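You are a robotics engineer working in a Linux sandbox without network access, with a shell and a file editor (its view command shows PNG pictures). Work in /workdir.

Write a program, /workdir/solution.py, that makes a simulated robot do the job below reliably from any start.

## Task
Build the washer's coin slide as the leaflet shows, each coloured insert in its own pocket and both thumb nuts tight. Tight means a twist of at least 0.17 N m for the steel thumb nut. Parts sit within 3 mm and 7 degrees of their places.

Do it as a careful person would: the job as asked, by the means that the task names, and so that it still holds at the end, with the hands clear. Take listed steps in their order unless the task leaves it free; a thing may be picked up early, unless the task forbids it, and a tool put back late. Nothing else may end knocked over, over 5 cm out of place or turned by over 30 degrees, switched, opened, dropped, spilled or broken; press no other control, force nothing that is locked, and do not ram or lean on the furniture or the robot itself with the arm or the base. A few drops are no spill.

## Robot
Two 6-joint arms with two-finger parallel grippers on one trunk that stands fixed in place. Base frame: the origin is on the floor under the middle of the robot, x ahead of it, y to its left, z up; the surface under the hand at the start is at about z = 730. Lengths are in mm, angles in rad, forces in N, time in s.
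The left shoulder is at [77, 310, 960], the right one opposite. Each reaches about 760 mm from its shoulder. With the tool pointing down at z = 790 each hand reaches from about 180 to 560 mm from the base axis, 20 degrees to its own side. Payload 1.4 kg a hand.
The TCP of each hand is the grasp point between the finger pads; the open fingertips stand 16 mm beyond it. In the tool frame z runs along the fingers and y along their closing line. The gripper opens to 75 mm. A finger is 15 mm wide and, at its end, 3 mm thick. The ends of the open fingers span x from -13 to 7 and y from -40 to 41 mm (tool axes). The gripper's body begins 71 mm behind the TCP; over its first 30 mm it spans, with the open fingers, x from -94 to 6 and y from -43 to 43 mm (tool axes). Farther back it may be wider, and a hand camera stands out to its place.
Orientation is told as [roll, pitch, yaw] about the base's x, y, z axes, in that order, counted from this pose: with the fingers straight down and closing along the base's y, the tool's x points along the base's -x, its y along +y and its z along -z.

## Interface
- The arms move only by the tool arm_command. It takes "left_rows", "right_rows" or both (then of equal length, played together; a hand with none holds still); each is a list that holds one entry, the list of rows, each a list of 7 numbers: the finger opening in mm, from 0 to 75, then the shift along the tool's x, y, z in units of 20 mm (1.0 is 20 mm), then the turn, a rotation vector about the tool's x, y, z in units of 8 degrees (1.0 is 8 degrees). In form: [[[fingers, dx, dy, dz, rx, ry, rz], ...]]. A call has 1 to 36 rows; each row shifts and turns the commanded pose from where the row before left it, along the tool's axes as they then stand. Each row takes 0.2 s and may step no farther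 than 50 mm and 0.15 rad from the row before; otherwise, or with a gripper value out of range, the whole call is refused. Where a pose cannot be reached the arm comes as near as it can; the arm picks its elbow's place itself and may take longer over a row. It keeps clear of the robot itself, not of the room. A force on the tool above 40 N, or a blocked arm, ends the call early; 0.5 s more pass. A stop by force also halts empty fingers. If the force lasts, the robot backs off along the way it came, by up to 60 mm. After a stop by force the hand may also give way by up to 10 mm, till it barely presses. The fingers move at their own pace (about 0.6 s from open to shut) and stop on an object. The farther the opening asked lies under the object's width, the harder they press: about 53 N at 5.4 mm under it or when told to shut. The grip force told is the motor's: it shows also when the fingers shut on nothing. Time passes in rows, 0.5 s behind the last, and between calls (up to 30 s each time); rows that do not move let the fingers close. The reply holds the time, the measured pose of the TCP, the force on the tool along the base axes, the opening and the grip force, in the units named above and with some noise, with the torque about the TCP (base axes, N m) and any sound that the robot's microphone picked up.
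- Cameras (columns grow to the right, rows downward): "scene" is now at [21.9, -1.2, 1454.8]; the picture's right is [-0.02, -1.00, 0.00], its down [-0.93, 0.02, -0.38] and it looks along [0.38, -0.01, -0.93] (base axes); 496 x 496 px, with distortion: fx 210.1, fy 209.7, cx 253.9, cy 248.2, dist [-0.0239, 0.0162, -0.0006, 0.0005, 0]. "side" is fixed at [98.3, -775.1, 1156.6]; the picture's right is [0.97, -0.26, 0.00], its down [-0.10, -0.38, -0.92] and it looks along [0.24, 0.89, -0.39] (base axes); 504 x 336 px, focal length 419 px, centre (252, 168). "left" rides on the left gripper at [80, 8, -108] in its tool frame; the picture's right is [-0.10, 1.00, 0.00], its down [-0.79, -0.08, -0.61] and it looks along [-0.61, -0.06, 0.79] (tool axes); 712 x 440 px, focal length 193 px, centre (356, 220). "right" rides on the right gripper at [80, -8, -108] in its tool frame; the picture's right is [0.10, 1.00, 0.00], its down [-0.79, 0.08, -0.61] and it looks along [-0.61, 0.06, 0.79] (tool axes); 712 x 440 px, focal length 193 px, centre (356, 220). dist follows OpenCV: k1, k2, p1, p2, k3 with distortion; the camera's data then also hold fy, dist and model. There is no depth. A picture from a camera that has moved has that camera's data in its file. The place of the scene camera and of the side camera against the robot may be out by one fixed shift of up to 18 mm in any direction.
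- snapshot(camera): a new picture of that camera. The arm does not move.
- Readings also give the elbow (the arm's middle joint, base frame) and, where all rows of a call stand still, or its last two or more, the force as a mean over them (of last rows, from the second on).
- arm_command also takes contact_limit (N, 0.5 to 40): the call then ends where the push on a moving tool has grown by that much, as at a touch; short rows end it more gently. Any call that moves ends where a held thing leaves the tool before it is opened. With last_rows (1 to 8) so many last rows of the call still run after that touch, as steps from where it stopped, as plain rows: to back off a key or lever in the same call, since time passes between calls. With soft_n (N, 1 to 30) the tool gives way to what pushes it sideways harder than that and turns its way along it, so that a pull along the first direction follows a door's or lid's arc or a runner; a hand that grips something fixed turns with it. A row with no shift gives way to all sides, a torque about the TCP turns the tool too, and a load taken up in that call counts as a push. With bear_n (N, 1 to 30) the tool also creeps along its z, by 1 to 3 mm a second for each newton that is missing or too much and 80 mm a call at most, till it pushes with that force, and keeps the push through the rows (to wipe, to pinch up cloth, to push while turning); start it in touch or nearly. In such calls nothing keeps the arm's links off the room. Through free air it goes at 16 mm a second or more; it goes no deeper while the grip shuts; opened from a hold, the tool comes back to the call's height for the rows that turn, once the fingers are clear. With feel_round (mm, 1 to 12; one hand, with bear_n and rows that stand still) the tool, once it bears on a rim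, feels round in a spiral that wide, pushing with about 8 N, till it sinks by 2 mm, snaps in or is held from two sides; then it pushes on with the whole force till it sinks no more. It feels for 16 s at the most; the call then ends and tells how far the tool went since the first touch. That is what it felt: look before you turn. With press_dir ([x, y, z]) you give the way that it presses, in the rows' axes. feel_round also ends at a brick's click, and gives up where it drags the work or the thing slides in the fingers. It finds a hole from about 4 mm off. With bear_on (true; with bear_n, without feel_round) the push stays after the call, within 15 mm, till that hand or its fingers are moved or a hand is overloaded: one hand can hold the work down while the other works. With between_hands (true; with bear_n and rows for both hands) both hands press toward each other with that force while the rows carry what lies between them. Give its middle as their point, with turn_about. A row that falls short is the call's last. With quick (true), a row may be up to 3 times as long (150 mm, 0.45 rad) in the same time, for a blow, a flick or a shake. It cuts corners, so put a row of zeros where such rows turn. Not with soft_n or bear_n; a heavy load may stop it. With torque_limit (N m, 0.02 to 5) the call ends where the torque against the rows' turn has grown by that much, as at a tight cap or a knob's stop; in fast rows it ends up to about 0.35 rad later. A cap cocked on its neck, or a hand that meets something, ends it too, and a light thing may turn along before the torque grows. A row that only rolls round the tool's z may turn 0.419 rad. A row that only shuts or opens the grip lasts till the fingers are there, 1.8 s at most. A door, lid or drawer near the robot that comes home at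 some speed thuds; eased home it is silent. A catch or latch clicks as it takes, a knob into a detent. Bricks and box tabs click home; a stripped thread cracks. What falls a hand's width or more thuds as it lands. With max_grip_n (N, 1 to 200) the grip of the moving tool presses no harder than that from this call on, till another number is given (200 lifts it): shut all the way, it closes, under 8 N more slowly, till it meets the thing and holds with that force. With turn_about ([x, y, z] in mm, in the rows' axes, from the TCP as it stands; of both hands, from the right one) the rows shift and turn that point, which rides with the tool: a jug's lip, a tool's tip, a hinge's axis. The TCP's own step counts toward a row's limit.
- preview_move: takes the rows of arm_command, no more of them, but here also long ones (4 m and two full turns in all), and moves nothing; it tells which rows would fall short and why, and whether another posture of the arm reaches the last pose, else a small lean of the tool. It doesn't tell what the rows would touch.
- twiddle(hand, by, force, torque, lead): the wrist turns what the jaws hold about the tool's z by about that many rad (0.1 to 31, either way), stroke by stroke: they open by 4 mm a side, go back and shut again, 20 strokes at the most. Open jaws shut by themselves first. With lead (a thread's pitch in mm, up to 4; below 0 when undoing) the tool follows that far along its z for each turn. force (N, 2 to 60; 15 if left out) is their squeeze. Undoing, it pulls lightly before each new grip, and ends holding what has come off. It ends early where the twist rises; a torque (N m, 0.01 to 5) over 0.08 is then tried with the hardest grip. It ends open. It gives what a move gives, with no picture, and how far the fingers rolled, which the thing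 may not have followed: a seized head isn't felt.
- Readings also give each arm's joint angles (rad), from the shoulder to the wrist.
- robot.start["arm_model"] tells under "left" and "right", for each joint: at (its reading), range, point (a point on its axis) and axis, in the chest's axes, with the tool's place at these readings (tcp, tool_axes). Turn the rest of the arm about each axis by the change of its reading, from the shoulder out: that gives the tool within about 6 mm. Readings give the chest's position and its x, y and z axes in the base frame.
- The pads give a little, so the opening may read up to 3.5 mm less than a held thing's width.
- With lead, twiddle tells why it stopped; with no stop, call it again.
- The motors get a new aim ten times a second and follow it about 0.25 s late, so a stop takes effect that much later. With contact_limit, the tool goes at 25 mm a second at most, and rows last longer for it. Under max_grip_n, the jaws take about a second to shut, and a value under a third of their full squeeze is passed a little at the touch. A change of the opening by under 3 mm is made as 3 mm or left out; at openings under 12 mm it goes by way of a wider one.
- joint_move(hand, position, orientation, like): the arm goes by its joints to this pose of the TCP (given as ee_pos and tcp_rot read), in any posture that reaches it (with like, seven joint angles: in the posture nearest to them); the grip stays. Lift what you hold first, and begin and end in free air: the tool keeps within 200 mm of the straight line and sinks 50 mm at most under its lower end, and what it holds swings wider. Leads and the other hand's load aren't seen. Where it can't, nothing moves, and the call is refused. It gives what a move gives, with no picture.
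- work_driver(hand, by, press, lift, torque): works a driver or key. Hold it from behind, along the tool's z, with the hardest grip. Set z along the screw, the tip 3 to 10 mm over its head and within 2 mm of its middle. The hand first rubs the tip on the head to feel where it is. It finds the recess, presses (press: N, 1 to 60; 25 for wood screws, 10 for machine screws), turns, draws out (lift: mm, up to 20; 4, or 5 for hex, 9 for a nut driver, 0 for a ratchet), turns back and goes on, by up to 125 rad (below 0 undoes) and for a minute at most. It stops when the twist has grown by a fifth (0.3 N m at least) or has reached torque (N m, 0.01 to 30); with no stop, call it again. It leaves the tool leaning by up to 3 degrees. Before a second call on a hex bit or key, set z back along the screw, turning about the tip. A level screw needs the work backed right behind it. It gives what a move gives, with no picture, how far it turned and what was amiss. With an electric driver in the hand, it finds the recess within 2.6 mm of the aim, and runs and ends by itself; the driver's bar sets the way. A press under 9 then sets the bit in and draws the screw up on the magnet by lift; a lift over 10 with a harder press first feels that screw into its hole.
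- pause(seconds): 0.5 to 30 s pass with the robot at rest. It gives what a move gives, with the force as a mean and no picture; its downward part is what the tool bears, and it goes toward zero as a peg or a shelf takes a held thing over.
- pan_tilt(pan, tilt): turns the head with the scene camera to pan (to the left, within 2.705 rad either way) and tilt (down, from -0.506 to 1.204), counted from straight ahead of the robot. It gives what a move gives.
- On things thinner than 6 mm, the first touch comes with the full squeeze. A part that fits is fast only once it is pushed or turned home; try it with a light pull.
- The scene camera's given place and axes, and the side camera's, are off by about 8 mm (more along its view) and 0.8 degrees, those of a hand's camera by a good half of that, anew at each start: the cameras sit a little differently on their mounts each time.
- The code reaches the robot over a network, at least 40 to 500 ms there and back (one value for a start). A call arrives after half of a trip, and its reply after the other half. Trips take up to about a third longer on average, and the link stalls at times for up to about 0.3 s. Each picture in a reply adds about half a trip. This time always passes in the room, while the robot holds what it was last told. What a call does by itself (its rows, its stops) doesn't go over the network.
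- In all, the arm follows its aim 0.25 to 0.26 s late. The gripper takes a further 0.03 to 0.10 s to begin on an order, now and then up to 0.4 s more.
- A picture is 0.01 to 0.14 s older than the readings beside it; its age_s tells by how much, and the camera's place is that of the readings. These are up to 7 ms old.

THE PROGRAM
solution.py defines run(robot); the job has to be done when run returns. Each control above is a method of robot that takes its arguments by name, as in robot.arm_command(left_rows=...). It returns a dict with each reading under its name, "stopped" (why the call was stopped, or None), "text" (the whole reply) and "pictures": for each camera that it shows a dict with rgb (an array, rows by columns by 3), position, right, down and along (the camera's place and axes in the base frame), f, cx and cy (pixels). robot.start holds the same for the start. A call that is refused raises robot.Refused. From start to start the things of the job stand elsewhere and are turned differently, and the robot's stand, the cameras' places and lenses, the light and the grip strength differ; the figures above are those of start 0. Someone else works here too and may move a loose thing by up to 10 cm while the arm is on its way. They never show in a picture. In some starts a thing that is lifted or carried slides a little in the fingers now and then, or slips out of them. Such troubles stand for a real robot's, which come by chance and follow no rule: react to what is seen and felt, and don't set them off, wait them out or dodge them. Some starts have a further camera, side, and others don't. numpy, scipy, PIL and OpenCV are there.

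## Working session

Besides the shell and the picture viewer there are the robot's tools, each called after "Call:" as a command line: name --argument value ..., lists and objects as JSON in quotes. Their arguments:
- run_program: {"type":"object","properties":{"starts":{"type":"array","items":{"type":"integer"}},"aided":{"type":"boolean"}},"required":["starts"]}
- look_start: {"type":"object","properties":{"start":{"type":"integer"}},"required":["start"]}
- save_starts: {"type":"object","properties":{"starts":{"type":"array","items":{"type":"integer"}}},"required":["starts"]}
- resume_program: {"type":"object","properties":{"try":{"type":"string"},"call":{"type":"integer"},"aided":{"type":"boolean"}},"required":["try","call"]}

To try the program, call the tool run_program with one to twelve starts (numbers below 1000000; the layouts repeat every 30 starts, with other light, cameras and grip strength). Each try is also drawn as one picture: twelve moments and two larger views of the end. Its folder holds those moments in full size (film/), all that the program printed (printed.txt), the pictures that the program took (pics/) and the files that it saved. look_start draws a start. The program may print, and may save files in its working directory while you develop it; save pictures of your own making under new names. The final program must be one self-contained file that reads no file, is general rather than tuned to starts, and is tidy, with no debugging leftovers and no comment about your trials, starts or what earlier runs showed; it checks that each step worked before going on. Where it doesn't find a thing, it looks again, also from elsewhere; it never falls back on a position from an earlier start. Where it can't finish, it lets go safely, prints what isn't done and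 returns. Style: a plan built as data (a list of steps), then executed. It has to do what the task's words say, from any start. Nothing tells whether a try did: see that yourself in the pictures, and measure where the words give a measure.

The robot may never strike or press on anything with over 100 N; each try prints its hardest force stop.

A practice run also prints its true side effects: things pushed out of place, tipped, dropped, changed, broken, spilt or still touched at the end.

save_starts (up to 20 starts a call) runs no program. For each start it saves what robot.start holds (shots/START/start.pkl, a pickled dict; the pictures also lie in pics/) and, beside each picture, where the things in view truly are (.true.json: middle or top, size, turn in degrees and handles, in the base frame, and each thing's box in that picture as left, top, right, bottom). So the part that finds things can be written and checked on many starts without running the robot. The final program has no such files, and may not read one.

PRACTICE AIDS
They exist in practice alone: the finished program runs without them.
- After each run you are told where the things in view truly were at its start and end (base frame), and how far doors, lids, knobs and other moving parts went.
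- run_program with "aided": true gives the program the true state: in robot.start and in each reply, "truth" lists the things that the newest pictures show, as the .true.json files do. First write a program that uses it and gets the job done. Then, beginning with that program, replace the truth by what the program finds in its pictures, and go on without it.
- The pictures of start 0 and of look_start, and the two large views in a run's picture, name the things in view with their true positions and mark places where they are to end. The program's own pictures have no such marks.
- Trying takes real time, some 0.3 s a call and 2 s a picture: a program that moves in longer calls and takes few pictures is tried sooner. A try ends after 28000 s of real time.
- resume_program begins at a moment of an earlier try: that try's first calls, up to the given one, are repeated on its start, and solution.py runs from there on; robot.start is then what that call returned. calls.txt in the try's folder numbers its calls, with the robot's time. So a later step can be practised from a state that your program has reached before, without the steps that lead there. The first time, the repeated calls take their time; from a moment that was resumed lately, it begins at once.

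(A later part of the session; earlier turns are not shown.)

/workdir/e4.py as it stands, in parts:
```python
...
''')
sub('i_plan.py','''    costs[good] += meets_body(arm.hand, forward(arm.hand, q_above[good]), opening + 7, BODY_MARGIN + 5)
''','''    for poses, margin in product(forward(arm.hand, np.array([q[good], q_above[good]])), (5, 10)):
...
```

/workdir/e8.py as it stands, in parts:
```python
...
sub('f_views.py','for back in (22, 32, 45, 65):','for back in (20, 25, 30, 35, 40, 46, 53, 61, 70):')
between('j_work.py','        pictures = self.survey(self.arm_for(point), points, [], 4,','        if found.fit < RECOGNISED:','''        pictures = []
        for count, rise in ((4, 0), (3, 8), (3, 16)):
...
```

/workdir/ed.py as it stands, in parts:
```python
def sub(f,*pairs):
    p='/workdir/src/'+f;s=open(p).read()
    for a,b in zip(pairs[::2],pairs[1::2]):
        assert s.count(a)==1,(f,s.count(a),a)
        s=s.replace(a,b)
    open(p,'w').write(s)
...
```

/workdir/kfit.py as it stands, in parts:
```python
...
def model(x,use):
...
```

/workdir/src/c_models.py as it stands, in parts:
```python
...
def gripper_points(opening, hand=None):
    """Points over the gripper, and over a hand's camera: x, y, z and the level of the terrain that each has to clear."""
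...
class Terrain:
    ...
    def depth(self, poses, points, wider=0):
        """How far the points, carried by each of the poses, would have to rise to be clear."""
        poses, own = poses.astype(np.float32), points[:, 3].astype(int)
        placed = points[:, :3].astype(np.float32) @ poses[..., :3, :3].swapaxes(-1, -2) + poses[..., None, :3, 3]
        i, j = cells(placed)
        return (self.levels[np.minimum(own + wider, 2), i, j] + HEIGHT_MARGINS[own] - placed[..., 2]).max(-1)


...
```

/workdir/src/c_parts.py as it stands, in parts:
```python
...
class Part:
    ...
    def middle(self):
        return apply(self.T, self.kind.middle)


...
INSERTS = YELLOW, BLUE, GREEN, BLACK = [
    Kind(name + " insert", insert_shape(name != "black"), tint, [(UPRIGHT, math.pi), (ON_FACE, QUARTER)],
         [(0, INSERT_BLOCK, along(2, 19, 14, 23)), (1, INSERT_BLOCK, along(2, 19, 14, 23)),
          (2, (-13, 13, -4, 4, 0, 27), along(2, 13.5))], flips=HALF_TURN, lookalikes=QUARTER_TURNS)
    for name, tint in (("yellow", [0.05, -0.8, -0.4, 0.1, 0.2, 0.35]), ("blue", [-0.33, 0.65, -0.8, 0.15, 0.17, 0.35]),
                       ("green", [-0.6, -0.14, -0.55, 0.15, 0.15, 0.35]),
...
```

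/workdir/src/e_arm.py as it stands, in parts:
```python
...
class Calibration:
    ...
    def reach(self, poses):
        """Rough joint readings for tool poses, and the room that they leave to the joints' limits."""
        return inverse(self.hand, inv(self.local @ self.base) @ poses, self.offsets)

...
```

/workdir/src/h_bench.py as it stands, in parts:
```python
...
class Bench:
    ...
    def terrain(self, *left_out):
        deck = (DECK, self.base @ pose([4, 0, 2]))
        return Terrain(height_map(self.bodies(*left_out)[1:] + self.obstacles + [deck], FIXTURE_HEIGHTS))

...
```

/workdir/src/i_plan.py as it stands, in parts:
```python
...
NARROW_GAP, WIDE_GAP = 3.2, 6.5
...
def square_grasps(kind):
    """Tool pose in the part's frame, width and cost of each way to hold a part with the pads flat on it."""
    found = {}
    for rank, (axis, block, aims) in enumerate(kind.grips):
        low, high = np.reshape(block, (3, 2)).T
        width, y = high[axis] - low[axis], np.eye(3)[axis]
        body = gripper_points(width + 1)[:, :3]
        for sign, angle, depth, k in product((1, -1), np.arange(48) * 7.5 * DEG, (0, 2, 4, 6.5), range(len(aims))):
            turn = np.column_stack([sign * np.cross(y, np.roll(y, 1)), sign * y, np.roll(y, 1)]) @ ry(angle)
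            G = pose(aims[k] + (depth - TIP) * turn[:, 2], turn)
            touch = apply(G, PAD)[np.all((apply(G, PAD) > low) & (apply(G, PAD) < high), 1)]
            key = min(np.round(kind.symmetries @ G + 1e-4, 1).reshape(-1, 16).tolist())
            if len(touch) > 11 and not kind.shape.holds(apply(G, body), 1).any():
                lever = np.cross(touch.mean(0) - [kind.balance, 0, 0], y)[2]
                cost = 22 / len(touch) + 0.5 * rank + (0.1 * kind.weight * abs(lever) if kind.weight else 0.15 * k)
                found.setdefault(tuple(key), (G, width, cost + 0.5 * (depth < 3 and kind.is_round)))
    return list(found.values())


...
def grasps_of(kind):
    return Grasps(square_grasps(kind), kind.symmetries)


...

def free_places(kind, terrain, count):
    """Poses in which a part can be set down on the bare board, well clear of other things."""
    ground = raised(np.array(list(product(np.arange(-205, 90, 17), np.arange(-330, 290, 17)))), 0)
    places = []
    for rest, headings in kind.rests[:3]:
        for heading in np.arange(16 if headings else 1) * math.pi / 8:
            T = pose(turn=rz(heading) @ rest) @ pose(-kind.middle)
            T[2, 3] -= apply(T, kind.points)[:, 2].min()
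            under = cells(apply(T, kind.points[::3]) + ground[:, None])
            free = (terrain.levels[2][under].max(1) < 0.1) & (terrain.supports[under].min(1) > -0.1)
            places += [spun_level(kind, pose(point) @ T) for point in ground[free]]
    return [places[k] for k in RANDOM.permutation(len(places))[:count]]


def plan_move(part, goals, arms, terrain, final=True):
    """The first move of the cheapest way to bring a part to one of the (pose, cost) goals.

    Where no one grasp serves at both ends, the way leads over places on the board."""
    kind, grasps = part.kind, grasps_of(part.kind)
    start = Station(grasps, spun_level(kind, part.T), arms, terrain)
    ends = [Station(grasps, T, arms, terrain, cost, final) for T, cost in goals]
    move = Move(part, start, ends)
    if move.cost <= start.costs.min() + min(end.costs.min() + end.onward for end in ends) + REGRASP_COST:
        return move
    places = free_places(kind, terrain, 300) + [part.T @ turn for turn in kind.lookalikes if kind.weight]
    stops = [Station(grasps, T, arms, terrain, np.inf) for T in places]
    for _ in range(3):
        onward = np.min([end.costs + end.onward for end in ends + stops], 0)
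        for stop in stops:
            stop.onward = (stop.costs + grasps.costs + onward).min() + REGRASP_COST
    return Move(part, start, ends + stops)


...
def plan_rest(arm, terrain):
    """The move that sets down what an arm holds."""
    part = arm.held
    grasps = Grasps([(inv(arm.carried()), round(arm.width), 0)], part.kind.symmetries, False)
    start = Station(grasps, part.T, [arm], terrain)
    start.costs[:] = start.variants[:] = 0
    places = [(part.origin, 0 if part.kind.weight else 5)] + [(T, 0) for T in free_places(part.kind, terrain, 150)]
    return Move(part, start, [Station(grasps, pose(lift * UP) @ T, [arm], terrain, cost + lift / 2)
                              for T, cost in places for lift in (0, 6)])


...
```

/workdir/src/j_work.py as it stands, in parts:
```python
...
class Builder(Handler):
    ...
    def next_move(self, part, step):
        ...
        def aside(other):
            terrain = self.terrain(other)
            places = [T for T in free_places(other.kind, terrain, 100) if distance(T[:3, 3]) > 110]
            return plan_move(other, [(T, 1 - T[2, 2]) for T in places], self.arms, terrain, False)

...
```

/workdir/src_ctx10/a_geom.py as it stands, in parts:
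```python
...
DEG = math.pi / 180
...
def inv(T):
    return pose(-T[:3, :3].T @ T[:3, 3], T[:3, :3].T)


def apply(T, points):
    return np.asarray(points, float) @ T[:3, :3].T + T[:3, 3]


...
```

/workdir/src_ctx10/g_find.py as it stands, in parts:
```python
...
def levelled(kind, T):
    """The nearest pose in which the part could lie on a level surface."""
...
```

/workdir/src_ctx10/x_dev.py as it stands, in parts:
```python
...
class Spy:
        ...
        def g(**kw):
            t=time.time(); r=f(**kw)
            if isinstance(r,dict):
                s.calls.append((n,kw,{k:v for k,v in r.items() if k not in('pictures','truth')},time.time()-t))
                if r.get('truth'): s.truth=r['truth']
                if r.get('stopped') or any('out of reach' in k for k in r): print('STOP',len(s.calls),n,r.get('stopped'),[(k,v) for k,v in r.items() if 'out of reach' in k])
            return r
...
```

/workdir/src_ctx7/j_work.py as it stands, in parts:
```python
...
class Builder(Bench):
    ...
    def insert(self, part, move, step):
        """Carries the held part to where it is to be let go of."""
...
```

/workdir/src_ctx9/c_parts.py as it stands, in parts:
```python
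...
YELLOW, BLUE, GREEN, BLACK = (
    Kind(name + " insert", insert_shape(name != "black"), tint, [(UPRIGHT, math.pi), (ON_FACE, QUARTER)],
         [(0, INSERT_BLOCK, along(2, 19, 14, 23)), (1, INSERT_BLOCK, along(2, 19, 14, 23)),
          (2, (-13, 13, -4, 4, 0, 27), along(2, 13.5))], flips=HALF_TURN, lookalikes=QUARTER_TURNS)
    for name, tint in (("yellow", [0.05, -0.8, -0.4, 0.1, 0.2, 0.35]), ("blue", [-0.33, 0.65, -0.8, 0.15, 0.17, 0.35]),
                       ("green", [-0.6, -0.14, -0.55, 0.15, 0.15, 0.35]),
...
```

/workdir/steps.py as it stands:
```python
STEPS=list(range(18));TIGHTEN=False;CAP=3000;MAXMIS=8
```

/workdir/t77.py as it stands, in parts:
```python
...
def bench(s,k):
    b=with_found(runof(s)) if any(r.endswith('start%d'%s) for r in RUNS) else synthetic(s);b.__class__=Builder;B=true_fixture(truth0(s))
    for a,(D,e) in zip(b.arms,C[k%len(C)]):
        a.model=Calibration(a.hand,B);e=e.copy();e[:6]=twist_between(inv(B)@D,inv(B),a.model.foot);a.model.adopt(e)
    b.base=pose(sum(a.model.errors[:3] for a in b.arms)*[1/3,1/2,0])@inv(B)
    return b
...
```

```bash
cd /workdir && export OMP_NUM_THREADS=1 OPENBLAS_NUM_THREADS=1; cat > /tmp/e.py <<'E'
import sys;sys.path.insert(0,'/workdir')
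from ed import *
sub('i_plan.py','''def free_places(kind, terrain, count):
    """Poses in which a part can be set down on the bare board, well clear of other things."""
''','''def free_places(part, terrain, count):
    """Poses in which a part can be set down on the bare board, well clear of other things."""
''','''    places = []
    for rest, headings in kind.rests[:3]:
''','''    kind, places = part.kind, []
    for rest, headings in kind.rests[:3] + [(levelled(kind, part.T)[:3, :3], math.pi)] * (kind in INSERTS):
''','free_places(kind, terrain, 300)','free_places(part, terrain, 300)','free_places(part.kind, terrain, 150)','free_places(part, terrain, 150)')
sub('j_work.py','free_places(other.kind,','free_places(other,')
E
python /tmp/e.py; cat > t79.py <<'E'
from t77 import *
for k in (14,21):
    b=bench(14,k);p=min((p for p in b.parts if p.kind is YELLOW),key=lambda p:np.linalg.norm(p.middle()[:2]-(133,-303)));terr=b.terrain(p);g=grasps_of(YELLOW)
    V=g.variants.reshape(-1,4,4);W=np.tile(g.widths,len(g.variants));C=np.tile(g.costs,len(g.variants));T=p.T@V;arm=b.arms[1];print(k,arm.model.offsets.round(3),apply(inv(arm.model.base),p.middle()))
    n=0
    for t,w,c in zip(T,W,C):
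        if t[2,2]>-.2 or abs(t[2,1])>.55: continue
        q,room=arm.model.reach(t)
        d=max(terr.depth(t[None],gripper_points(w+2*gap))[0] for gap in (.5,NARROW_GAP))
        if d<1 and room>-.1 and n<25: n+=1;print(w,'c%.1f'%c,t[:3,2].round(2),t[:3,0].round(2),'tip',apply(t,[0,0,16.]).round(1),'depth %.1f room %.2f'%(d,room),q)
E
python t79.py; python t77.py 0 5
```

```text
14 [ 0.   -0.01  0.01 -0.08  0.01 -0.04] [ 671.62 -213.1   723.83]
26.0 c0.8 [ 0.6  -0.12 -0.79] [-0.78  0.16 -0.61] tip [ 138.4 -303.9   -5.9] depth 0.6 room 0.28 [0.18 1.28 0.84 0.49 1.81 0.37]
26.0 c0.9 [ 0.6  -0.12 -0.79] [-0.78  0.16 -0.61] tip [ 133.5 -302.9   -5.9] depth 0.6 room 0.32 [0.19 1.26 0.9  0.46 1.81 0.37]
26.0 c1.1 [ 0.6  -0.12 -0.79] [-0.78  0.16 -0.61] tip [ 142.3 -304.7   -5.9] depth 0.6 room 0.25 [0.18 1.31 0.79 0.51 1.8  0.37]
21 [-0.01 -0.   -0.01  0.06  0.03 -0.04] [ 648.35 -220.27  736.23]
26.0 c0.8 [ 0.6  -0.12 -0.79] [-0.78  0.16 -0.61] tip [ 138.4 -303.9   -5.9] depth 0.6 room 0.48 [0.19 1.12 1.14 0.23 1.79 0.38]
26.0 c0.9 [ 0.6  -0.12 -0.79] [-0.78  0.16 -0.61] tip [ 133.5 -302.9   -5.9] depth 0.6 room 0.51 [0.19 1.11 1.18 0.21 1.79 0.38]
26.0 c1.1 [ 0.6  -0.12 -0.79] [-0.78  0.16 -0.61] tip [ 142.3 -304.7   -5.9] depth 0.6 room 0.46 [0.19 1.14 1.1  0.24 1.79 0.38]
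26.0 c0.9 [ 0.49 -0.1  -0.87] [-0.85  0.18 -0.5 ] tip [ 138.4 -303.9   -5.9] depth -0.1 room 0.26 [0.17 1.26 0.82 0.54 1.74 0.39]
26.0 c1.0 [ 0.49 -0.1  -0.87] [-0.85  0.18 -0.5 ] tip [ 133.5 -302.9   -5.9] depth -0.1 room 0.30 [0.17 1.23 0.88 0.51 1.74 0.4 ]
26.0 c1.2 [ 0.49 -0.1  -0.87] [-0.85  0.18 -0.5 ] tip [ 142.3 -304.7   -5.9] depth -0.1 room 0.22 [0.17 1.28 0.76 0.56 1.73 0.39]
17 [0.01 0.01 0.01 0.04 0.02 0.03]
0 7 20s 
0 0 21s thumb nut [-247. -338.    2.] 11 1
5 5 18s stroke 80
0 14 20s 
5 19 23s 
5 12 24s stroke 95
```

```bash
cd /workdir && export OMP_NUM_THREADS=1 OPENBLAS_NUM_THREADS=1; cat > /tmp/e.py <<'E'
import sys;sys.path.insert(0,'/workdir')
from ed import *
sub('i_plan.py','''    found = {}
    for rank,''','''    found, depths = {}, [-1.5] * (kind in INSERTS) + [0, 2, 4, 6.5]
    for rank,''','''7.5 * DEG, (0, 2, 4, 6.5), range''','''7.5 * DEG, depths, range''')
E
python /tmp/e.py; python t77.py 14; echo "STEPS=list(range(18));TIGHTEN=False;CAP=3600;MAXMIS=7" > steps.py; ./mk.sh exp_a.py steps.py; python names.py 2>&1 | tail -5
```

```text
17 [0.01 0.01 0.01 0.04 0.02 0.03]
14 21 8s 
14 14 8s 
14 28 8s 
undefined {'EXTRA'}
unused {'__getattr__', '__init__'}
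unknown attrs set()
```

Call:
run_program --starts '[67,60,33,36,40,43]' --aided true

```text
start 67: the program ran to its end; ended at 1238 s after 690 calls; force stops 0; side effects: none; picture: runs/028_start67/film.png
truly, at the start (base frame, mm): coin carrier middle [309.0, 18.0, 765.0], turned -93.0 degrees; guide roller middle [339.0, 367.0, 739.0], turned 171.0 degrees; guide roller middle [604.0, 247.0, 739.0], turned -88.0 degrees; guide roller middle [528.0, 212.0, 749.0], turned -116.0 degrees; guide roller middle [503.0, 324.0, 749.0], turned -158.0 degrees; return spring middle [475.0, 257.0, 748.0], turned -75.0 degrees; return spring middle [534.0, 254.0, 748.0], turned -16.0 degrees; ratchet bar middle [200.0, -233.0, 736.0], turned -77.0 degrees; yellow coin insert middle [550.0, -223.0, 753.0], turned 74.0 degrees; black blank insert middle [476.0, -309.0, 753.0], turned -59.0 degrees; blue coin insert middle [531.0, -259.0, 753.0], turned -174.0 degrees; green coin insert middle [295.0, -185.0, 753.0], turned -76.0 degrees; black blank insert middle [553.0, -292.0, 753.0], turned -177.0 degrees; yellow coin insert middle [309.0, -301.0, 753.0], turned 165.0 degrees; chute cover middle [298.0, 257.0, 761.0], turned -19.0 degrees; price plate middle [328.0, -243.0, 761.0], turned -93.0 degrees
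truly, at the end (base frame, mm): coin carrier middle [462.0, -16.0, 777.0], turned -93.0 degrees; guide roller middle [424.0, 12.0, 769.0], turned 162.0 degrees; guide roller middle [427.0, 72.0, 769.0], turned 72.0 degrees; guide roller middle [505.0, 68.0, 769.0], turned -119.0 degrees; guide roller middle [502.0, 9.0, 769.0], turned -170.0 degrees; return spring middle [488.0, 108.0, 768.0], turned -93.0 degrees; return spring middle [450.0, 110.0, 768.0], turned -93.0 degrees; ratchet bar middle [464.0, 25.0, 773.0], turned 87.0 degrees; yellow coin insert middle [443.0, -22.0, 776.0], turned 87.0 degrees; black blank insert middle [481.0, -24.0, 776.0], turned -93.0 degrees; blue coin insert middle [462.0, -23.0, 776.0], turned -93.0 degrees; green coin insert middle [460.0, -69.0, 776.0], turned -93.0 degrees; black blank insert middle [441.0, -68.0, 776.0], turned -93.0 degrees; yellow coin insert middle [479.0, -70.0, 776.0], turned 87.0 degrees; chute cover middle [466.0, 66.0, 799.0], turned -93.0 degrees; price plate middle [467.0, 78.0, 817.0], turned -93.0 degrees
STOP 212 arm_command None [('right hand out of reach, approached as far as the arm can', "row 8 (row 8: the arm would meet the robot's body; short by 18.0 mm and 0.052 rad)")]
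The coin slide is built and both nuts are tight.
cpu 125 real 1533 mishaps ['468 MISHAP the black insert slid too far in the fingers']

start 60: the program ran to its end; ended at 1939 s after 1093 calls; force stops 0; side effects: none; picture: runs/028_start60/film.png
truly, at the start (base frame, mm): coin carrier middle [294.0, 31.0, 765.0], turned -107.0 degrees; guide roller middle [592.0, 114.0, 749.0], turned 54.0 degrees; guide roller middle [355.0, 182.0, 749.0], turned -12.0 degrees; guide roller middle [570.0, 237.0, 749.0], turned 55.0 degrees; guide roller middle [483.0, 384.0, 739.0], turned 0.0 degrees; return spring middle [485.0, 254.0, 748.0], turned -21.0 degrees; return spring middle [629.0, 344.0, 738.0], turned 82.0 degrees; ratchet bar middle [271.0, -224.0, 750.0], turned -96.0 degrees; yellow coin insert middle [210.0, -187.0, 743.0], turned -35.0 degrees; black blank insert middle [587.0, -273.0, 743.0], turned -174.0 degrees; blue coin insert middle [348.0, -323.0, 734.0], turned 21.0 degrees; green coin insert middle [359.0, -240.0, 753.0], turned -178.0 degrees; black blank insert middle [405.0, -289.0, 753.0], turned 127.0 degrees; yellow coin insert middle [567.0, -145.0, 753.0], turned -13.0 degrees; chute cover middle [371.0, 311.0, 760.0], turned -67.0 degrees; price plate middle [329.0, -230.0, 761.0], turned -96.0 degrees
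truly, at the end (base frame, mm): coin carrier middle [475.0, -9.0, 777.0], turned -96.0 degrees; guide roller middle [521.0, 73.0, 769.0], turned 7.0 degrees; guide roller middle [444.0, 81.0, 769.0], turned 149.0 degrees; guide roller middle [515.0, 13.0, 769.0], turned 127.0 degrees; guide roller middle [438.0, 21.0, 769.0], turned -157.0 degrees; return spring middle [467.0, 117.0, 768.0], turned 84.0 degrees; ratchet bar middle [479.0, 32.0, 773.0], turned -96.0 degrees; yellow coin insert middle [488.0, -64.0, 776.0], turned 84.0 degrees; black blank insert middle [451.0, -60.0, 776.0], turned -96.0 degrees; blue coin insert middle [474.0, -16.0, 776.0], turned 84.0 degrees; green coin insert middle [470.0, -62.0, 776.0], turned -96.0 degrees; black blank insert middle [493.0, -18.0, 776.0], turned 84.0 degrees; yellow coin insert middle [455.0, -14.0, 776.0], turned -96.0 degrees; chute cover middle [483.0, 73.0, 799.0], turned -95.0 degrees; price plate middle [484.0, 86.0, 817.0], turned -96.0 degrees; steel thumb nut middle [519.0, 43.0, 806.0], turned -28.0 degrees
The coin slide is built and both nuts are tight.
cpu 195 real 3102 mishaps ['242 MISHAP the fingers did not get down beside the return spring', '587 MISHAP the return spring did not go in', '763 MISHAP the fingers did not get down beside the green insert', '790 MISHAP the fingers did not get down beside the green insert']

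start 33: the program ran to its end; ended at 2426 s after 1169 calls; force stops 0; side effects: none; picture: runs/028_start33/film.png
truly, at the start (base frame, mm): coin carrier middle [381.0, -25.0, 765.0], turned -92.0 degrees; guide roller middle [620.0, 177.0, 749.0], turned -82.0 degrees; guide roller middle [413.0, 291.0, 749.0], turned -60.0 degrees; guide roller middle [624.0, -108.0, 749.0], turned 20.0 degrees; guide roller middle [323.0, 247.0, 749.0], turned 178.0 degrees; return spring middle [485.0, 215.0, 748.0], turned -102.0 degrees; return spring middle [325.0, -27.0, 748.0], turned -103.0 degrees; ratchet bar middle [610.0, -192.0, 750.0], turned 140.0 degrees; yellow coin insert middle [446.0, -118.0, 753.0], turned -97.0 degrees; black blank insert middle [518.0, -335.0, 753.0], turned 146.0 degrees; blue coin insert middle [448.0, -50.0, 753.0], turned -116.0 degrees; green coin insert middle [445.0, -364.0, 743.0], turned 0.0 degrees; black blank insert middle [641.0, 14.0, 753.0], turned 97.0 degrees; yellow coin insert middle [481.0, -169.0, 753.0], turned -124.0 degrees; chute cover middle [393.0, 195.0, 761.0], turned -92.0 degrees; price plate middle [405.0, -286.0, 761.0], turned -92.0 degrees
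truly, at the end (base frame, mm): coin carrier middle [535.0, -57.0, 777.0], turned -92.0 degrees; guide roller middle [497.0, -29.0, 769.0], turned -161.0 degrees; guide roller middle [500.0, 31.0, 769.0], turned 132.0 degrees; guide roller middle [575.0, -32.0, 769.0], turned 54.0 degrees; guide roller middle [577.0, 29.0, 769.0], turned 95.0 degrees; return spring middle [559.0, 69.0, 768.0], turned -92.0 degrees; return spring middle [520.0, 68.0, 768.0], turned -92.0 degrees; ratchet bar middle [536.0, -16.0, 773.0], turned -92.0 degrees; yellow coin insert middle [551.0, -110.0, 776.0], turned -92.0 degrees; black blank insert middle [513.0, -108.0, 776.0], turned -92.0 degrees; blue coin insert middle [535.0, -63.0, 776.0], turned -92.0 degrees; green coin insert middle [533.0, -109.0, 776.0], turned 87.0 degrees; black blank insert middle [553.0, -64.0, 776.0], turned 88.0 degrees; yellow coin insert middle [516.0, -63.0, 776.0], turned -92.0 degrees; chute cover middle [537.0, 26.0, 799.0], turned -92.0 degrees; price plate middle [467.0, 50.0, 748.0], turned -92.0 degrees
Stopped: dev cap
Not done: price plate
cpu 231 real 2917 mishaps ['641 MISHAP the black insert slid too far in the fingers', '900 MISHAP there is no way to take the price plate', '979 MISHAP the fingers missed the price plate', '1058 MISHAP there is no way to take the price plate', '1080 MISHAP there is no way to take the price plate', '1102 MISHAP there is no way to take the price plate', '1124 MISHAP there is no way to take the price plate', '1146 MISHAP there is no way to take the price plate']

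start 36: the program ran to its end; ended at 1332 s after 775 calls; force stops 0; side effects: none; picture: runs/028_start36/film.png
truly, at the start (base frame, mm): coin carrier middle [402.0, -22.0, 765.0], turned -86.0 degrees; guide roller middle [639.0, 238.0, 749.0], turned -180.0 degrees; guide roller middle [667.0, -53.0, 749.0], turned -178.0 degrees; guide roller middle [465.0, 300.0, 749.0], turned 95.0 degrees; guide roller middle [620.0, 318.0, 749.0], turned 49.0 degrees; return spring middle [646.0, 153.0, 748.0], turned -77.0 degrees; return spring middle [577.0, 209.0, 748.0], turned 64.0 degrees; ratchet bar middle [469.0, -122.0, 750.0], turned 115.0 degrees; yellow coin insert middle [421.0, -228.0, 753.0], turned 9.0 degrees; black blank insert middle [537.0, -226.0, 753.0], turned -165.0 degrees; blue coin insert middle [651.0, -274.0, 753.0], turned 37.0 degrees; green coin insert middle [331.0, -228.0, 743.0], turned 121.0 degrees; black blank insert middle [490.0, -299.0, 753.0], turned -22.0 degrees; yellow coin insert middle [662.0, -140.0, 753.0], turned 4.0 degrees; chute cover middle [381.0, 174.0, 761.0], turned 43.0 degrees; price plate middle [454.0, -279.0, 761.0], turned -86.0 degrees
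truly, at the end (base frame, mm): coin carrier middle [558.0, -37.0, 777.0], turned -86.0 degrees; guide roller middle [513.0, 46.0, 769.0], turned 111.0 degrees; guide roller middle [590.0, 52.0, 769.0], turned 174.0 degrees; guide roller middle [517.0, -13.0, 769.0], turned 2.0 degrees; return spring middle [531.0, 84.0, 768.0], turned -86.0 degrees; return spring middle [568.0, 90.0, 768.0], turned -86.0 degrees; ratchet bar middle [555.0, 4.0, 773.0], turned 94.0 degrees; yellow coin insert middle [540.0, -45.0, 776.0], turned -86.0 degrees; black blank insert middle [543.0, -91.0, 776.0], turned -86.0 degrees; blue coin insert middle [559.0, -45.0, 776.0], turned 94.0 degrees; green coin insert middle [562.0, -91.0, 776.0], turned 94.0 degrees; black blank insert middle [577.0, -43.0, 776.0], turned -86.0 degrees; yellow coin insert middle [581.0, -88.0, 776.0], turned 94.0 degrees; chute cover middle [553.0, 46.0, 799.0], turned -86.0 degrees; price plate middle [552.0, 60.0, 817.0], turned -85.0 degrees; steel thumb nut middle [594.0, 22.0, 806.0], turned -124.0 degrees
STOP 237 arm_command None [('right hand out of reach, approached as far as the arm can', "row 1 (row 1: the arm can't take that pose from this posture; short by 0.0 mm and 0.052 rad)")]
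STOP 617 arm_command stopped in row 15 (left hand): the held thing left the tool; the commanded pose is now the measured one []
The coin slide is built and both nuts are tight.
cpu 114 real 1700 mishaps ['617 MISHAP the chute cover slipped']

start 40: the program ran to its end; ended at 1302 s after 762 calls; force stops 0; side effects: none; picture: runs/028_start40/film.png
truly, at the start (base frame, mm): coin carrier middle [384.0, 70.0, 765.0], turned -91.0 degrees; guide roller middle [448.0, 141.0, 749.0], turned 145.0 degrees; guide roller middle [543.0, 329.0, 749.0], turned -114.0 degrees; guide roller middle [631.0, 229.0, 749.0], turned -79.0 degrees; guide roller middle [645.0, 143.0, 749.0], turned -71.0 degrees; return spring middle [464.0, 383.0, 748.0], turned 1.0 degrees; return spring middle [621.0, 444.0, 738.0], turned -23.0 degrees; ratchet bar middle [341.0, -89.0, 750.0], turned 129.0 degrees; yellow coin insert middle [584.0, -232.0, 753.0], turned -132.0 degrees; black blank insert middle [321.0, 50.0, 753.0], turned 31.0 degrees; blue coin insert middle [449.0, -286.0, 734.0], turned 21.0 degrees; green coin insert middle [638.0, -153.0, 753.0], turned 106.0 degrees; black blank insert middle [464.0, -140.0, 753.0], turned -158.0 degrees; yellow coin insert middle [328.0, -278.0, 734.0], turned -24.0 degrees; chute cover middle [392.0, 291.0, 761.0], turned -91.0 degrees; price plate middle [414.0, -191.0, 761.0], turned -91.0 degrees
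truly, at the end (base frame, mm): coin carrier middle [539.0, 41.0, 777.0], turned -91.0 degrees; guide roller middle [501.0, 128.0, 769.0], turned -45.0 degrees; guide roller middle [578.0, 67.0, 769.0], turned -46.0 degrees; guide roller middle [500.0, 68.0, 769.0], turned 165.0 degrees; guide roller middle [579.0, 127.0, 769.0], turned -103.0 degrees; return spring middle [522.0, 167.0, 768.0], turned -91.0 degrees; return spring middle [559.0, 166.0, 768.0], turned -91.0 degrees; ratchet bar middle [539.0, 82.0, 773.0], turned 90.0 degrees; yellow coin insert middle [557.0, -12.0, 776.0], turned -90.0 degrees; black blank insert middle [558.0, 34.0, 776.0], turned 89.0 degrees; blue coin insert middle [538.0, 34.0, 776.0], turned 90.0 degrees; green coin insert middle [539.0, -12.0, 776.0], turned 89.0 degrees; black blank insert middle [520.0, -11.0, 776.0], turned -91.0 degrees; yellow coin insert middle [520.0, 35.0, 776.0], turned 90.0 degrees; chute cover middle [540.0, 124.0, 799.0], turned -91.0 degrees; price plate middle [540.0, 137.0, 817.0], turned -91.0 degrees
STOP 242 arm_command stopped in row 9 (left hand): the held thing left the tool; the commanded pose is now the measured one []
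The coin slide is built and both nuts are tight.
cpu 119 real 1596 mishaps ['133 MISHAP the guide roller is not there', '242 MISHAP the ratchet bar slipped']

start 43: the program ran to its end; ended at 1657 s after 1013 calls; force stops 0; side effects: none; picture: runs/028_start43/film.png
truly, at the start (base frame, mm): coin carrier middle [343.0, -182.0, 760.0], turned -98.0 degrees; guide roller middle [652.0, -33.0, 749.0], turned 1.0 degrees; guide roller middle [661.0, 284.0, 739.0], turned 176.0 degrees; guide roller middle [389.0, 258.0, 749.0], turned 116.0 degrees; guide roller middle [434.0, 103.0, 749.0], turned -6.0 degrees; return spring middle [350.0, 51.0, 748.0], turned 4.0 degrees; return spring middle [459.0, 147.0, 748.0], turned 157.0 degrees; ratchet bar middle [478.0, -372.0, 750.0], turned 53.0 degrees; yellow coin insert middle [448.0, -314.0, 753.0], turned -112.0 degrees; black blank insert middle [536.0, -276.0, 753.0], turned -144.0 degrees; blue coin insert middle [628.0, -208.0, 753.0], turned -101.0 degrees; green coin insert middle [664.0, -159.0, 753.0], turned -58.0 degrees; black blank insert middle [556.0, -380.0, 753.0], turned -152.0 degrees; yellow coin insert middle [419.0, -369.0, 753.0], turned 5.0 degrees; chute cover middle [525.0, 280.0, 755.0], turned 46.0 degrees; price plate middle [425.0, -309.0, 761.0], turned -94.0 degrees
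truly, at the end (base frame, mm): coin carrier middle [564.0, -86.0, 777.0], turned -94.0 degrees; guide roller middle [608.0, -2.0, 769.0], turned -62.0 degrees; guide roller middle [527.0, -56.0, 769.0], turned -2.0 degrees; guide roller middle [531.0, 4.0, 769.0], turned 71.0 degrees; guide roller middle [605.0, -62.0, 769.0], turned -64.0 degrees; return spring middle [592.0, 38.0, 768.0], turned -94.0 degrees; return spring middle [554.0, 40.0, 768.0], turned 86.0 degrees; ratchet bar middle [566.0, -45.0, 773.0], turned 86.0 degrees; yellow coin insert middle [544.0, -91.0, 776.0], turned -94.0 degrees; black blank insert middle [541.0, -136.0, 776.0], turned -94.0 degrees; blue coin insert middle [564.0, -92.0, 776.0], turned -94.0 degrees; green coin insert middle [560.0, -138.0, 776.0], turned -94.0 degrees; black blank insert middle [582.0, -94.0, 776.0], turned -94.0 degrees; yellow coin insert middle [579.0, -140.0, 776.0], turned 86.0 degrees; chute cover middle [569.0, -2.0, 799.0], turned -94.0 degrees; price plate middle [570.0, 10.0, 817.0], turned -94.0 degrees
STOP 464 arm_command stopped in row 8 (right hand): the held thing left the tool; the commanded pose is now the measured one []
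The coin slide is built and both nuts are tight.
cpu 143 real 2233 mishaps ['191 MISHAP the guide roller did not go in', '214 MISHAP the guide roller is not there', '464 MISHAP the coin carrier slipped']
```

```bash
cd /workdir && ls && ls runs | tail -12 && wc -l src/*.py
```

```text
__pycache__
ba0.pkl
ba1.py
ba2.py
cals.pkl
e1.py
e2.py
e3.py
e4.py
e5.py
e6.py
e7.py
e8.py
ed.py
exp_a.py
exp_joint.py
exp_joint2.py
exp_play.py
exp_prev.py
exp_survey.py
f1.py
final.py
final_solution.py
finger.pkl
g0.pkl
g1.pkl
g2.pkl
g3.pkl
gauge.py
geo.py
h1.py
h2.py
hpar.pkl
kfit.pkl
kfit.py
kfit2.py
kfit3.py
kin.py
lib.py
match0.pkl
mk.sh
mont.py
names.py
o2.py
ortho.py
p1.py
p2.pkl
p2.py
p3.py
p4.py
p5.py
p6.py
pics
play.pkl
plot.py
reach1.py
rect_leaf.py
replay.py
runs
shots
solution.py
src
src_ctx10
src_ctx7
src_ctx8
src_ctx9
start0
steps.py
t1.py
t10.py
t11.py
t12.py
t13.py
t14.py
t15.py
t16.py
t17.py
t18.py
t19.py
t2.py
t20.py
t21.py
t22.py
t23.py
t24.py
t25.py
t26.py
t27.log
t27.py
t28.py
t29.py
t3.py
t30.py
t31.py
t32.py
t33.py
t34.py
t35.py
t36.py
t37.py
t38.py
t39.py
t4.py
t40.py
t41.py
t42.py
t43.py
t44.py
t45.py
t46.py
t47.py
t48.py
t49.py
t5.py
t50.py
t51.py
t52.py
t53.py
t54.py
t55.py
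t56.py
t57.py
t58.py
t59.py
t6.py
t60.py
t61.py
t62.py
t63.py
t64.py
t65.py
t66.py
t67.py
t68.py
t69.py
t7.py
t70.py
t71.py
t72.py
t73.py
t74.py
t75.py
t76.py
t77.py
t78.py
t79.py
t8.py
t9.py
tiles.py
tstat.py
v
vtools.py
zoom.py
026_start28
026_start9
027_start37
027_start39
027_start42
027_start56
028_start33
028_start36
028_start40
028_start43
028_start60
028_start67
   170 src/a_geom.py
   153 src/b_shape.py
   168 src/c_models.py
   137 src/c_parts.py
   322 src/d_vision.py
   314 src/e_arm.py
    68 src/f_views.py
   292 src/g_find.py
   217 src/h_bench.py
   200 src/i_plan.py
   426 src/j_work.py
    44 src/k_steps.py
    14 src/l_run.py
    71 src/x_dev.py
  2596 total
```

```bash
cd /workdir && grep -n "MISHAP\|inspect\|searched\|missing\|UNFIN\|REST\|gone\|SLID\|MOVE" runs/028_start33/notes.txt | cut -c1-220 | tail -70
```

```text
244:264 MOVE return spring left [-59 213 7] True True 1.56 15.00 [-0.13 -0.00 -0.99] [-0.13 0.26 -0.96]
276:292 MOVE return spring left [-211 -34 7] True True 1.03 15.00 [-0.13 0.00 -0.99] [-0.13 -0.00 -0.99]
308:318 MOVE black insert left [104 18 14] False False 2.31 12 [-0.80 0.20 -0.56] [-0.80 0.20 -0.56]
323:332 REST 0.49 [67 214 0]
339:343 MOVE black insert left [67 213 14] True True 1.48 26.00 [-0.61 0.00 -0.80] [-0.61 0.00 -0.79]
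392:388 MOVE yellow insert right [-87 -121 14] True True 0.67 26.00 [-0.38 0.00 -0.92] [-0.38 0.00 -0.92]
445:441 MOVE blue insert right [-87 -53 14] True True 1.37 26.00 [-0.38 -0.00 -0.92] [-0.38 0.00 -0.92]
480:477 inspect green insert 0.41 0.54 lead 16.59 [0.14 -0.88 0.14] [0.00 -0.00 1.00] [0.00 0.00 1.00] #185(0.62) #186(0.66) #187(0.69) #188(0.53) T[0 1 -0.7] tilt0
481:477 MOVE green insert right [-79 -368 4] True True 0.59 26.00 [-0.26 0.00 -0.97] [-0.26 0.00 -0.97]
512:510 inspect green insert 0.49 0.60 lead 17.91 [0.46 0.26 1.76] [-0.00 0.01 1.00] [-0.02 0.02 1.00] #200(0.64) #201(0.66) #202(0.61) #203(0.50) T[0 0 -1.0] tilt0
514:510 MOVE yellow insert left [-50 -170 14] True True 1.55 26.00 [-0.71 -0.00 -0.71] [-0.71 0.00 -0.71]
612:596 MOVE black insert right [-8 -335 14] True True 0.59 26.00 [-0.26 0.00 -0.97] [-0.26 0.00 -0.97]
627:610 SLID [-1.3 -0.1 0.1|-0.1 10.7 0.0]
667:641 SLID [-1.4 -0.1 2.6|-0.0 4.2 0.1]
668:641 MISHAP the black insert slid too far in the fingers
669:642 REST 0.16 [-137 -160 0]
685:662 inspect black insert 0.32 0.56 lead 1.74 [2.88 1.05 -5.25] [-0.01 -0.05 1.00] [-0.00 1.00 -0.00] #260(0.58) #261(0.52) #262(0.41) #263(0.63) T[0 -0 -0.0] tilt90
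686:662 MOVE black insert right [-145 -163 4] False True 6.05 26.00 [-0.00 0.00 -1.00] [-0.00 0.00 -1.00]
708:680 MOVE black insert right [-205 -160 4] True True 2.33 26.00 [0.51 0.00 -0.86] [-0.87 0.00 -0.50]
732:701 SLID [1.2 0.0 -0.3|-0.0 -0.5 -0.0]
740:714 inspect black insert 0.50 0.51 lead 1.99 [-0.62 0.33 0.95] [-0.00 0.00 1.00] [-0.01 0.01 1.00] #282(0.64) #283(0.65) #284(0.58) #285(0.50) T[0 -1 -1.1] tilt0
770:720 MOVE chute cover left [-150 191 21] True True 0.43 51.80 [-0.38 0.00 -0.92] [-0.38 -0.00 -0.92]
805:749 MOVE thumb nut left [-174 -205 11] True True 1.06 24.60 [-0.61 0.00 -0.79] [-0.61 -0.00 -0.79]
835:774 MOVE thumb nut right [64 -266 11] True True 0.73 24.60 [-0.38 0.00 -0.92] [-0.38 0.00 -0.92]
886:824 MOVE price plate right [-122 -290 21] True True 1.02 43.00 [-0.61 -0.00 -0.79] [-0.61 0.00 -0.79]
910:847 SLID [2.8 0.1 -1.6|0.1 8.5 0.1]
914:851 SLID [0.2 0.1 -1.8|0.0 2.5 0.0]
928:874 inspect price plate 0.01 0.11 lead 1.06 [16 -5 -6] [-0.00 0.00 1.00] [0.12 0.99 0.08] #340(0.71) #341(0.62) #342(0.79) #343(0.67) T[-51 10 -16.9] tilt90
929:891 searched [-146 144 -106 185] []
930:900 inspect price plate 0.27 0.24 lead 1.68 [-2.47 -0.61 0.10] [-0.10 0.16 0.98] [-0.01 0.25 0.97] #355(0.63) #356(0.75) #357(0.87) #358(0.43) T[-90 35 24.3] tilt90
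931:900 MISHAP there is no way to take the price plate
932:910 inspect price plate 0.24 0.18 lead 1.52 [2.14 0.57 -0.81] [-0.01 0.25 0.97] [-0.01 0.18 0.98] #360(0.53) #361(0.50) #362(0.66) #363(0.69) T[-92 34 25.2] tilt90
933:916 inspect price plate 0.24 0.19 lead 1.51 [0.08 -0.23 0.69] [-0.01 0.25 0.97] [0.01 0.28 0.96] #365(0.63) #366(0.63) #367(0.52) T[-90 35 23.7] tilt90
934:922 inspect price plate 0.24 0.18 lead 1.87 [0.18 -1.08 -0.70] [-0.01 0.25 0.97] [0.09 0.28 0.95] #369(0.49) #370(0.63) #371(0.72) T[-90 36 25.0] tilt90
935:939 searched [-92 199 -136 154] []
936:948 inspect price plate 0.22 0.49 lead 1.03 [0.20 0.44 -0.14] [0.00 1.00 -0.00] [0.00 1.00 0.00] #383(0.70) #384(0.66) #385(0.64) #386(0.65) T[0 -0 -0.8] tilt90
937:954 inspect price plate 0.22 0.46 lead 1.01 [0.18 0.20 -0.25] [0.00 1.00 -0.00] [0.00 1.00 0.00] #388(0.65) #389(0.70) #390(0.64) T[0 -0 -0.7] tilt90
938:960 inspect price plate 0.22 0.47 lead 1.01 [0.19 0.32 -0.32] [0.00 1.00 -0.00] [0.00 1.00 0.00] #392(0.68) #393(0.61) #394(0.65) T[0 -0 -0.6] tilt90
939:960 MOVE price plate right [-36 44 55] False True 6.88 43.00 [-0.71 -0.00 -0.71] [0.71 0.00 -0.71]
956:979 MISHAP the fingers missed the price plate
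957:990 inspect price plate 0.47 0.06 lead 1.02 [3.59 -1.17 0.17] [0.00 1.00 -0.00] [-0.17 0.98 -0.05] #401(0.68) #402(0.66) #403(0.64) #404(0.65) T[-32 6 -44.7] tilt105
958:1007 searched [-188 102 -102 188] []
959:1016 inspect price plate 0.27 0.17 lead 1.28 [-0.41 0.35 0.36] [0.02 -0.12 0.99] [0.01 -0.15 0.99] #416(0.52) #417(0.62) #418(0.66) #419(0.55) T[-43 -56 -26.0] tilt105
960:1022 inspect price plate 0.27 0.17 lead 1.43 [-1.65 -0.03 -4.84] [0.02 -0.12 0.99] [-0.00 -0.00 1.00] #421(0.50) #422(0.61) #423(0.67) T[-42 -56 -20.8] tilt105
961:1028 inspect price plate 0.27 0.16 lead 1.55 [-1.89 1.31 -2.59] [0.02 -0.12 0.99] [0.01 -0.23 0.97] #425(0.62) #426(0.57) #427(0.58) T[-42 -57 -23.0] tilt105
962:1038 searched [-173 117 -42 249] []
963:1046 inspect price plate 0.28 0.51 lead 1.01 [-0.12 0.25 -0.44] [0.01 0.96 -0.27] [-0.00 0.97 -0.25] #435(0.64) #436(0.56) #437(0.54) #438(0.48) T[-0 -0 0.7] tilt105
964:1052 inspect price plate 0.28 0.55 lead 1.00 [-0.16 0.20 -0.34] [0.01 0.96 -0.27] [0.00 0.97 -0.25] #440(0.52) #441(0.56) #442(0.61) T[-0 -0 0.6] tilt105
965:1058 inspect price plate 0.28 0.49 lead 1.00 [-0.18 0.26 -0.28] [0.01 0.96 -0.27] [0.00 0.97 -0.26] #444(0.60) #445(0.56) #446(0.51) T[-0 -0 0.5] tilt105
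966:1058 MISHAP there is no way to take the price plate
967:1068 inspect price plate 0.49 0.56 lead 1.00 [0.20 -0.07 -0.20] [0.00 0.97 -0.26] [0.00 0.97 -0.25] #448(0.50) #449(0.53) #450(0.59) #451(0.66) T[-0 -0 0.7] tilt105
968:1074 inspect price plate 0.49 0.51 lead 1.01 [0.33 -0.09 -0.29] [0.00 0.97 -0.26] [0.01 0.97 -0.26] #453(0.61) #454(0.56) #455(0.49) T[-0 -0 0.8] tilt105
969:1080 inspect price plate 0.49 0.46 lead 1.00 [0.18 -0.09 -0.04] [0.00 0.97 -0.26] [0.00 0.97 -0.25] #457(0.51) #458(0.52) #459(0.59) T[-0 -0 0.6] tilt105
970:1080 MISHAP there is no way to take the price plate
971:1090 inspect price plate 0.46 0.57 lead 1.00 [0.17 -0.00 -0.20] [0.00 0.97 -0.25] [0.00 0.96 -0.27] #461(0.49) #462(0.65) #463(0.55) #464(0.50) T[-0 -0 0.8] tilt105
972:1096 inspect price plate 0.46 0.55 lead 1.00 [-0.26 0.04 0.06] [0.00 0.97 -0.25] [-0.00 0.97 0.26] #466(0.47) #467(0.55) #468(0.62) T[0 -0 0.5] tilt105
973:1102 inspect price plate 0.46 0.50 lead 1.00 [-0.27 0.09 0.09] [0.00 0.97 -0.25] [-0.00 0.97 0.26] #470(0.61) #471(0.57) #472(0.51) T[0 -0 0.5] tilt105
974:1102 MISHAP there is no way to take the price plate
975:1112 inspect price plate 0.50 0.56 lead 1.00 [0.20 -0.04 -0.15] [-0.00 0.97 0.26] [0.00 0.97 0.25] #474(0.50) #475(0.50) #476(0.58) #477(0.64) T[-0 -0 0.6] tilt105
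976:1118 inspect price plate 0.50 0.50 lead 1.00 [0.19 -0.01 -0.11] [-0.00 0.97 0.26] [0.00 0.97 -0.25] #479(0.61) #480(0.55) #481(0.53) T[-0 -0 0.6] tilt105
977:1124 inspect price plate 0.50 0.47 lead 1.00 [0.18 -0.04 -0.09] [-0.00 0.97 0.26] [-0.00 0.97 0.25] #483(0.48) #484(0.58) #485(0.61) T[-0 -0 0.6] tilt105
978:1124 MISHAP there is no way to take the price plate
979:1134 inspect price plate 0.47 0.57 lead 1.00 [0.14 -0.01 -0.25] [-0.00 0.97 0.25] [0.00 0.96 -0.26] #487(0.59) #488(0.63) #489(0.56) #490(0.51) T[-0 -0 0.8] tilt105
980:1140 inspect price plate 0.47 0.57 lead 1.00 [0.10 -0.04 -0.13] [-0.00 0.97 0.25] [-0.00 0.97 0.26] #492(0.51) #493(0.55) #494(0.62) T[-0 -0 0.7] tilt105
981:1146 inspect price plate 0.47 0.51 lead 1.00 [0.06 -0.01 -0.10] [-0.00 0.97 0.25] [-0.00 0.97 0.26] #496(0.62) #497(0.57) #498(0.52) T[-0 -0 0.7] tilt105
982:1146 MISHAP there is no way to take the price plate
983:1156 inspect price plate 0.51 0.59 lead 1.00 [0.00 -0.04 -0.04] [-0.00 0.97 0.26] [-0.00 0.97 0.25] #500(0.50) #501(0.54) #502(0.58) #503(0.65) T[-0 -0 0.7] tilt105
984:1162 inspect price plate 0.51 0.52 lead 1.00 [-0.02 0.00 -0.02] [-0.00 0.97 0.26] [-0.00 0.97 0.25] #505(0.63) #506(0.56) #507(0.49) T[-0 -0 0.7] tilt105
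985:1168 inspect price plate 0.51 0.48 lead 1.00 [-0.03 0.00 0.02] [-0.00 0.97 0.26] [-0.00 0.97 0.25] #509(0.62) #510(0.57) #511(0.61) T[-0 -0 0.7] tilt105
986:1168 UNFINISHED dev cap
```

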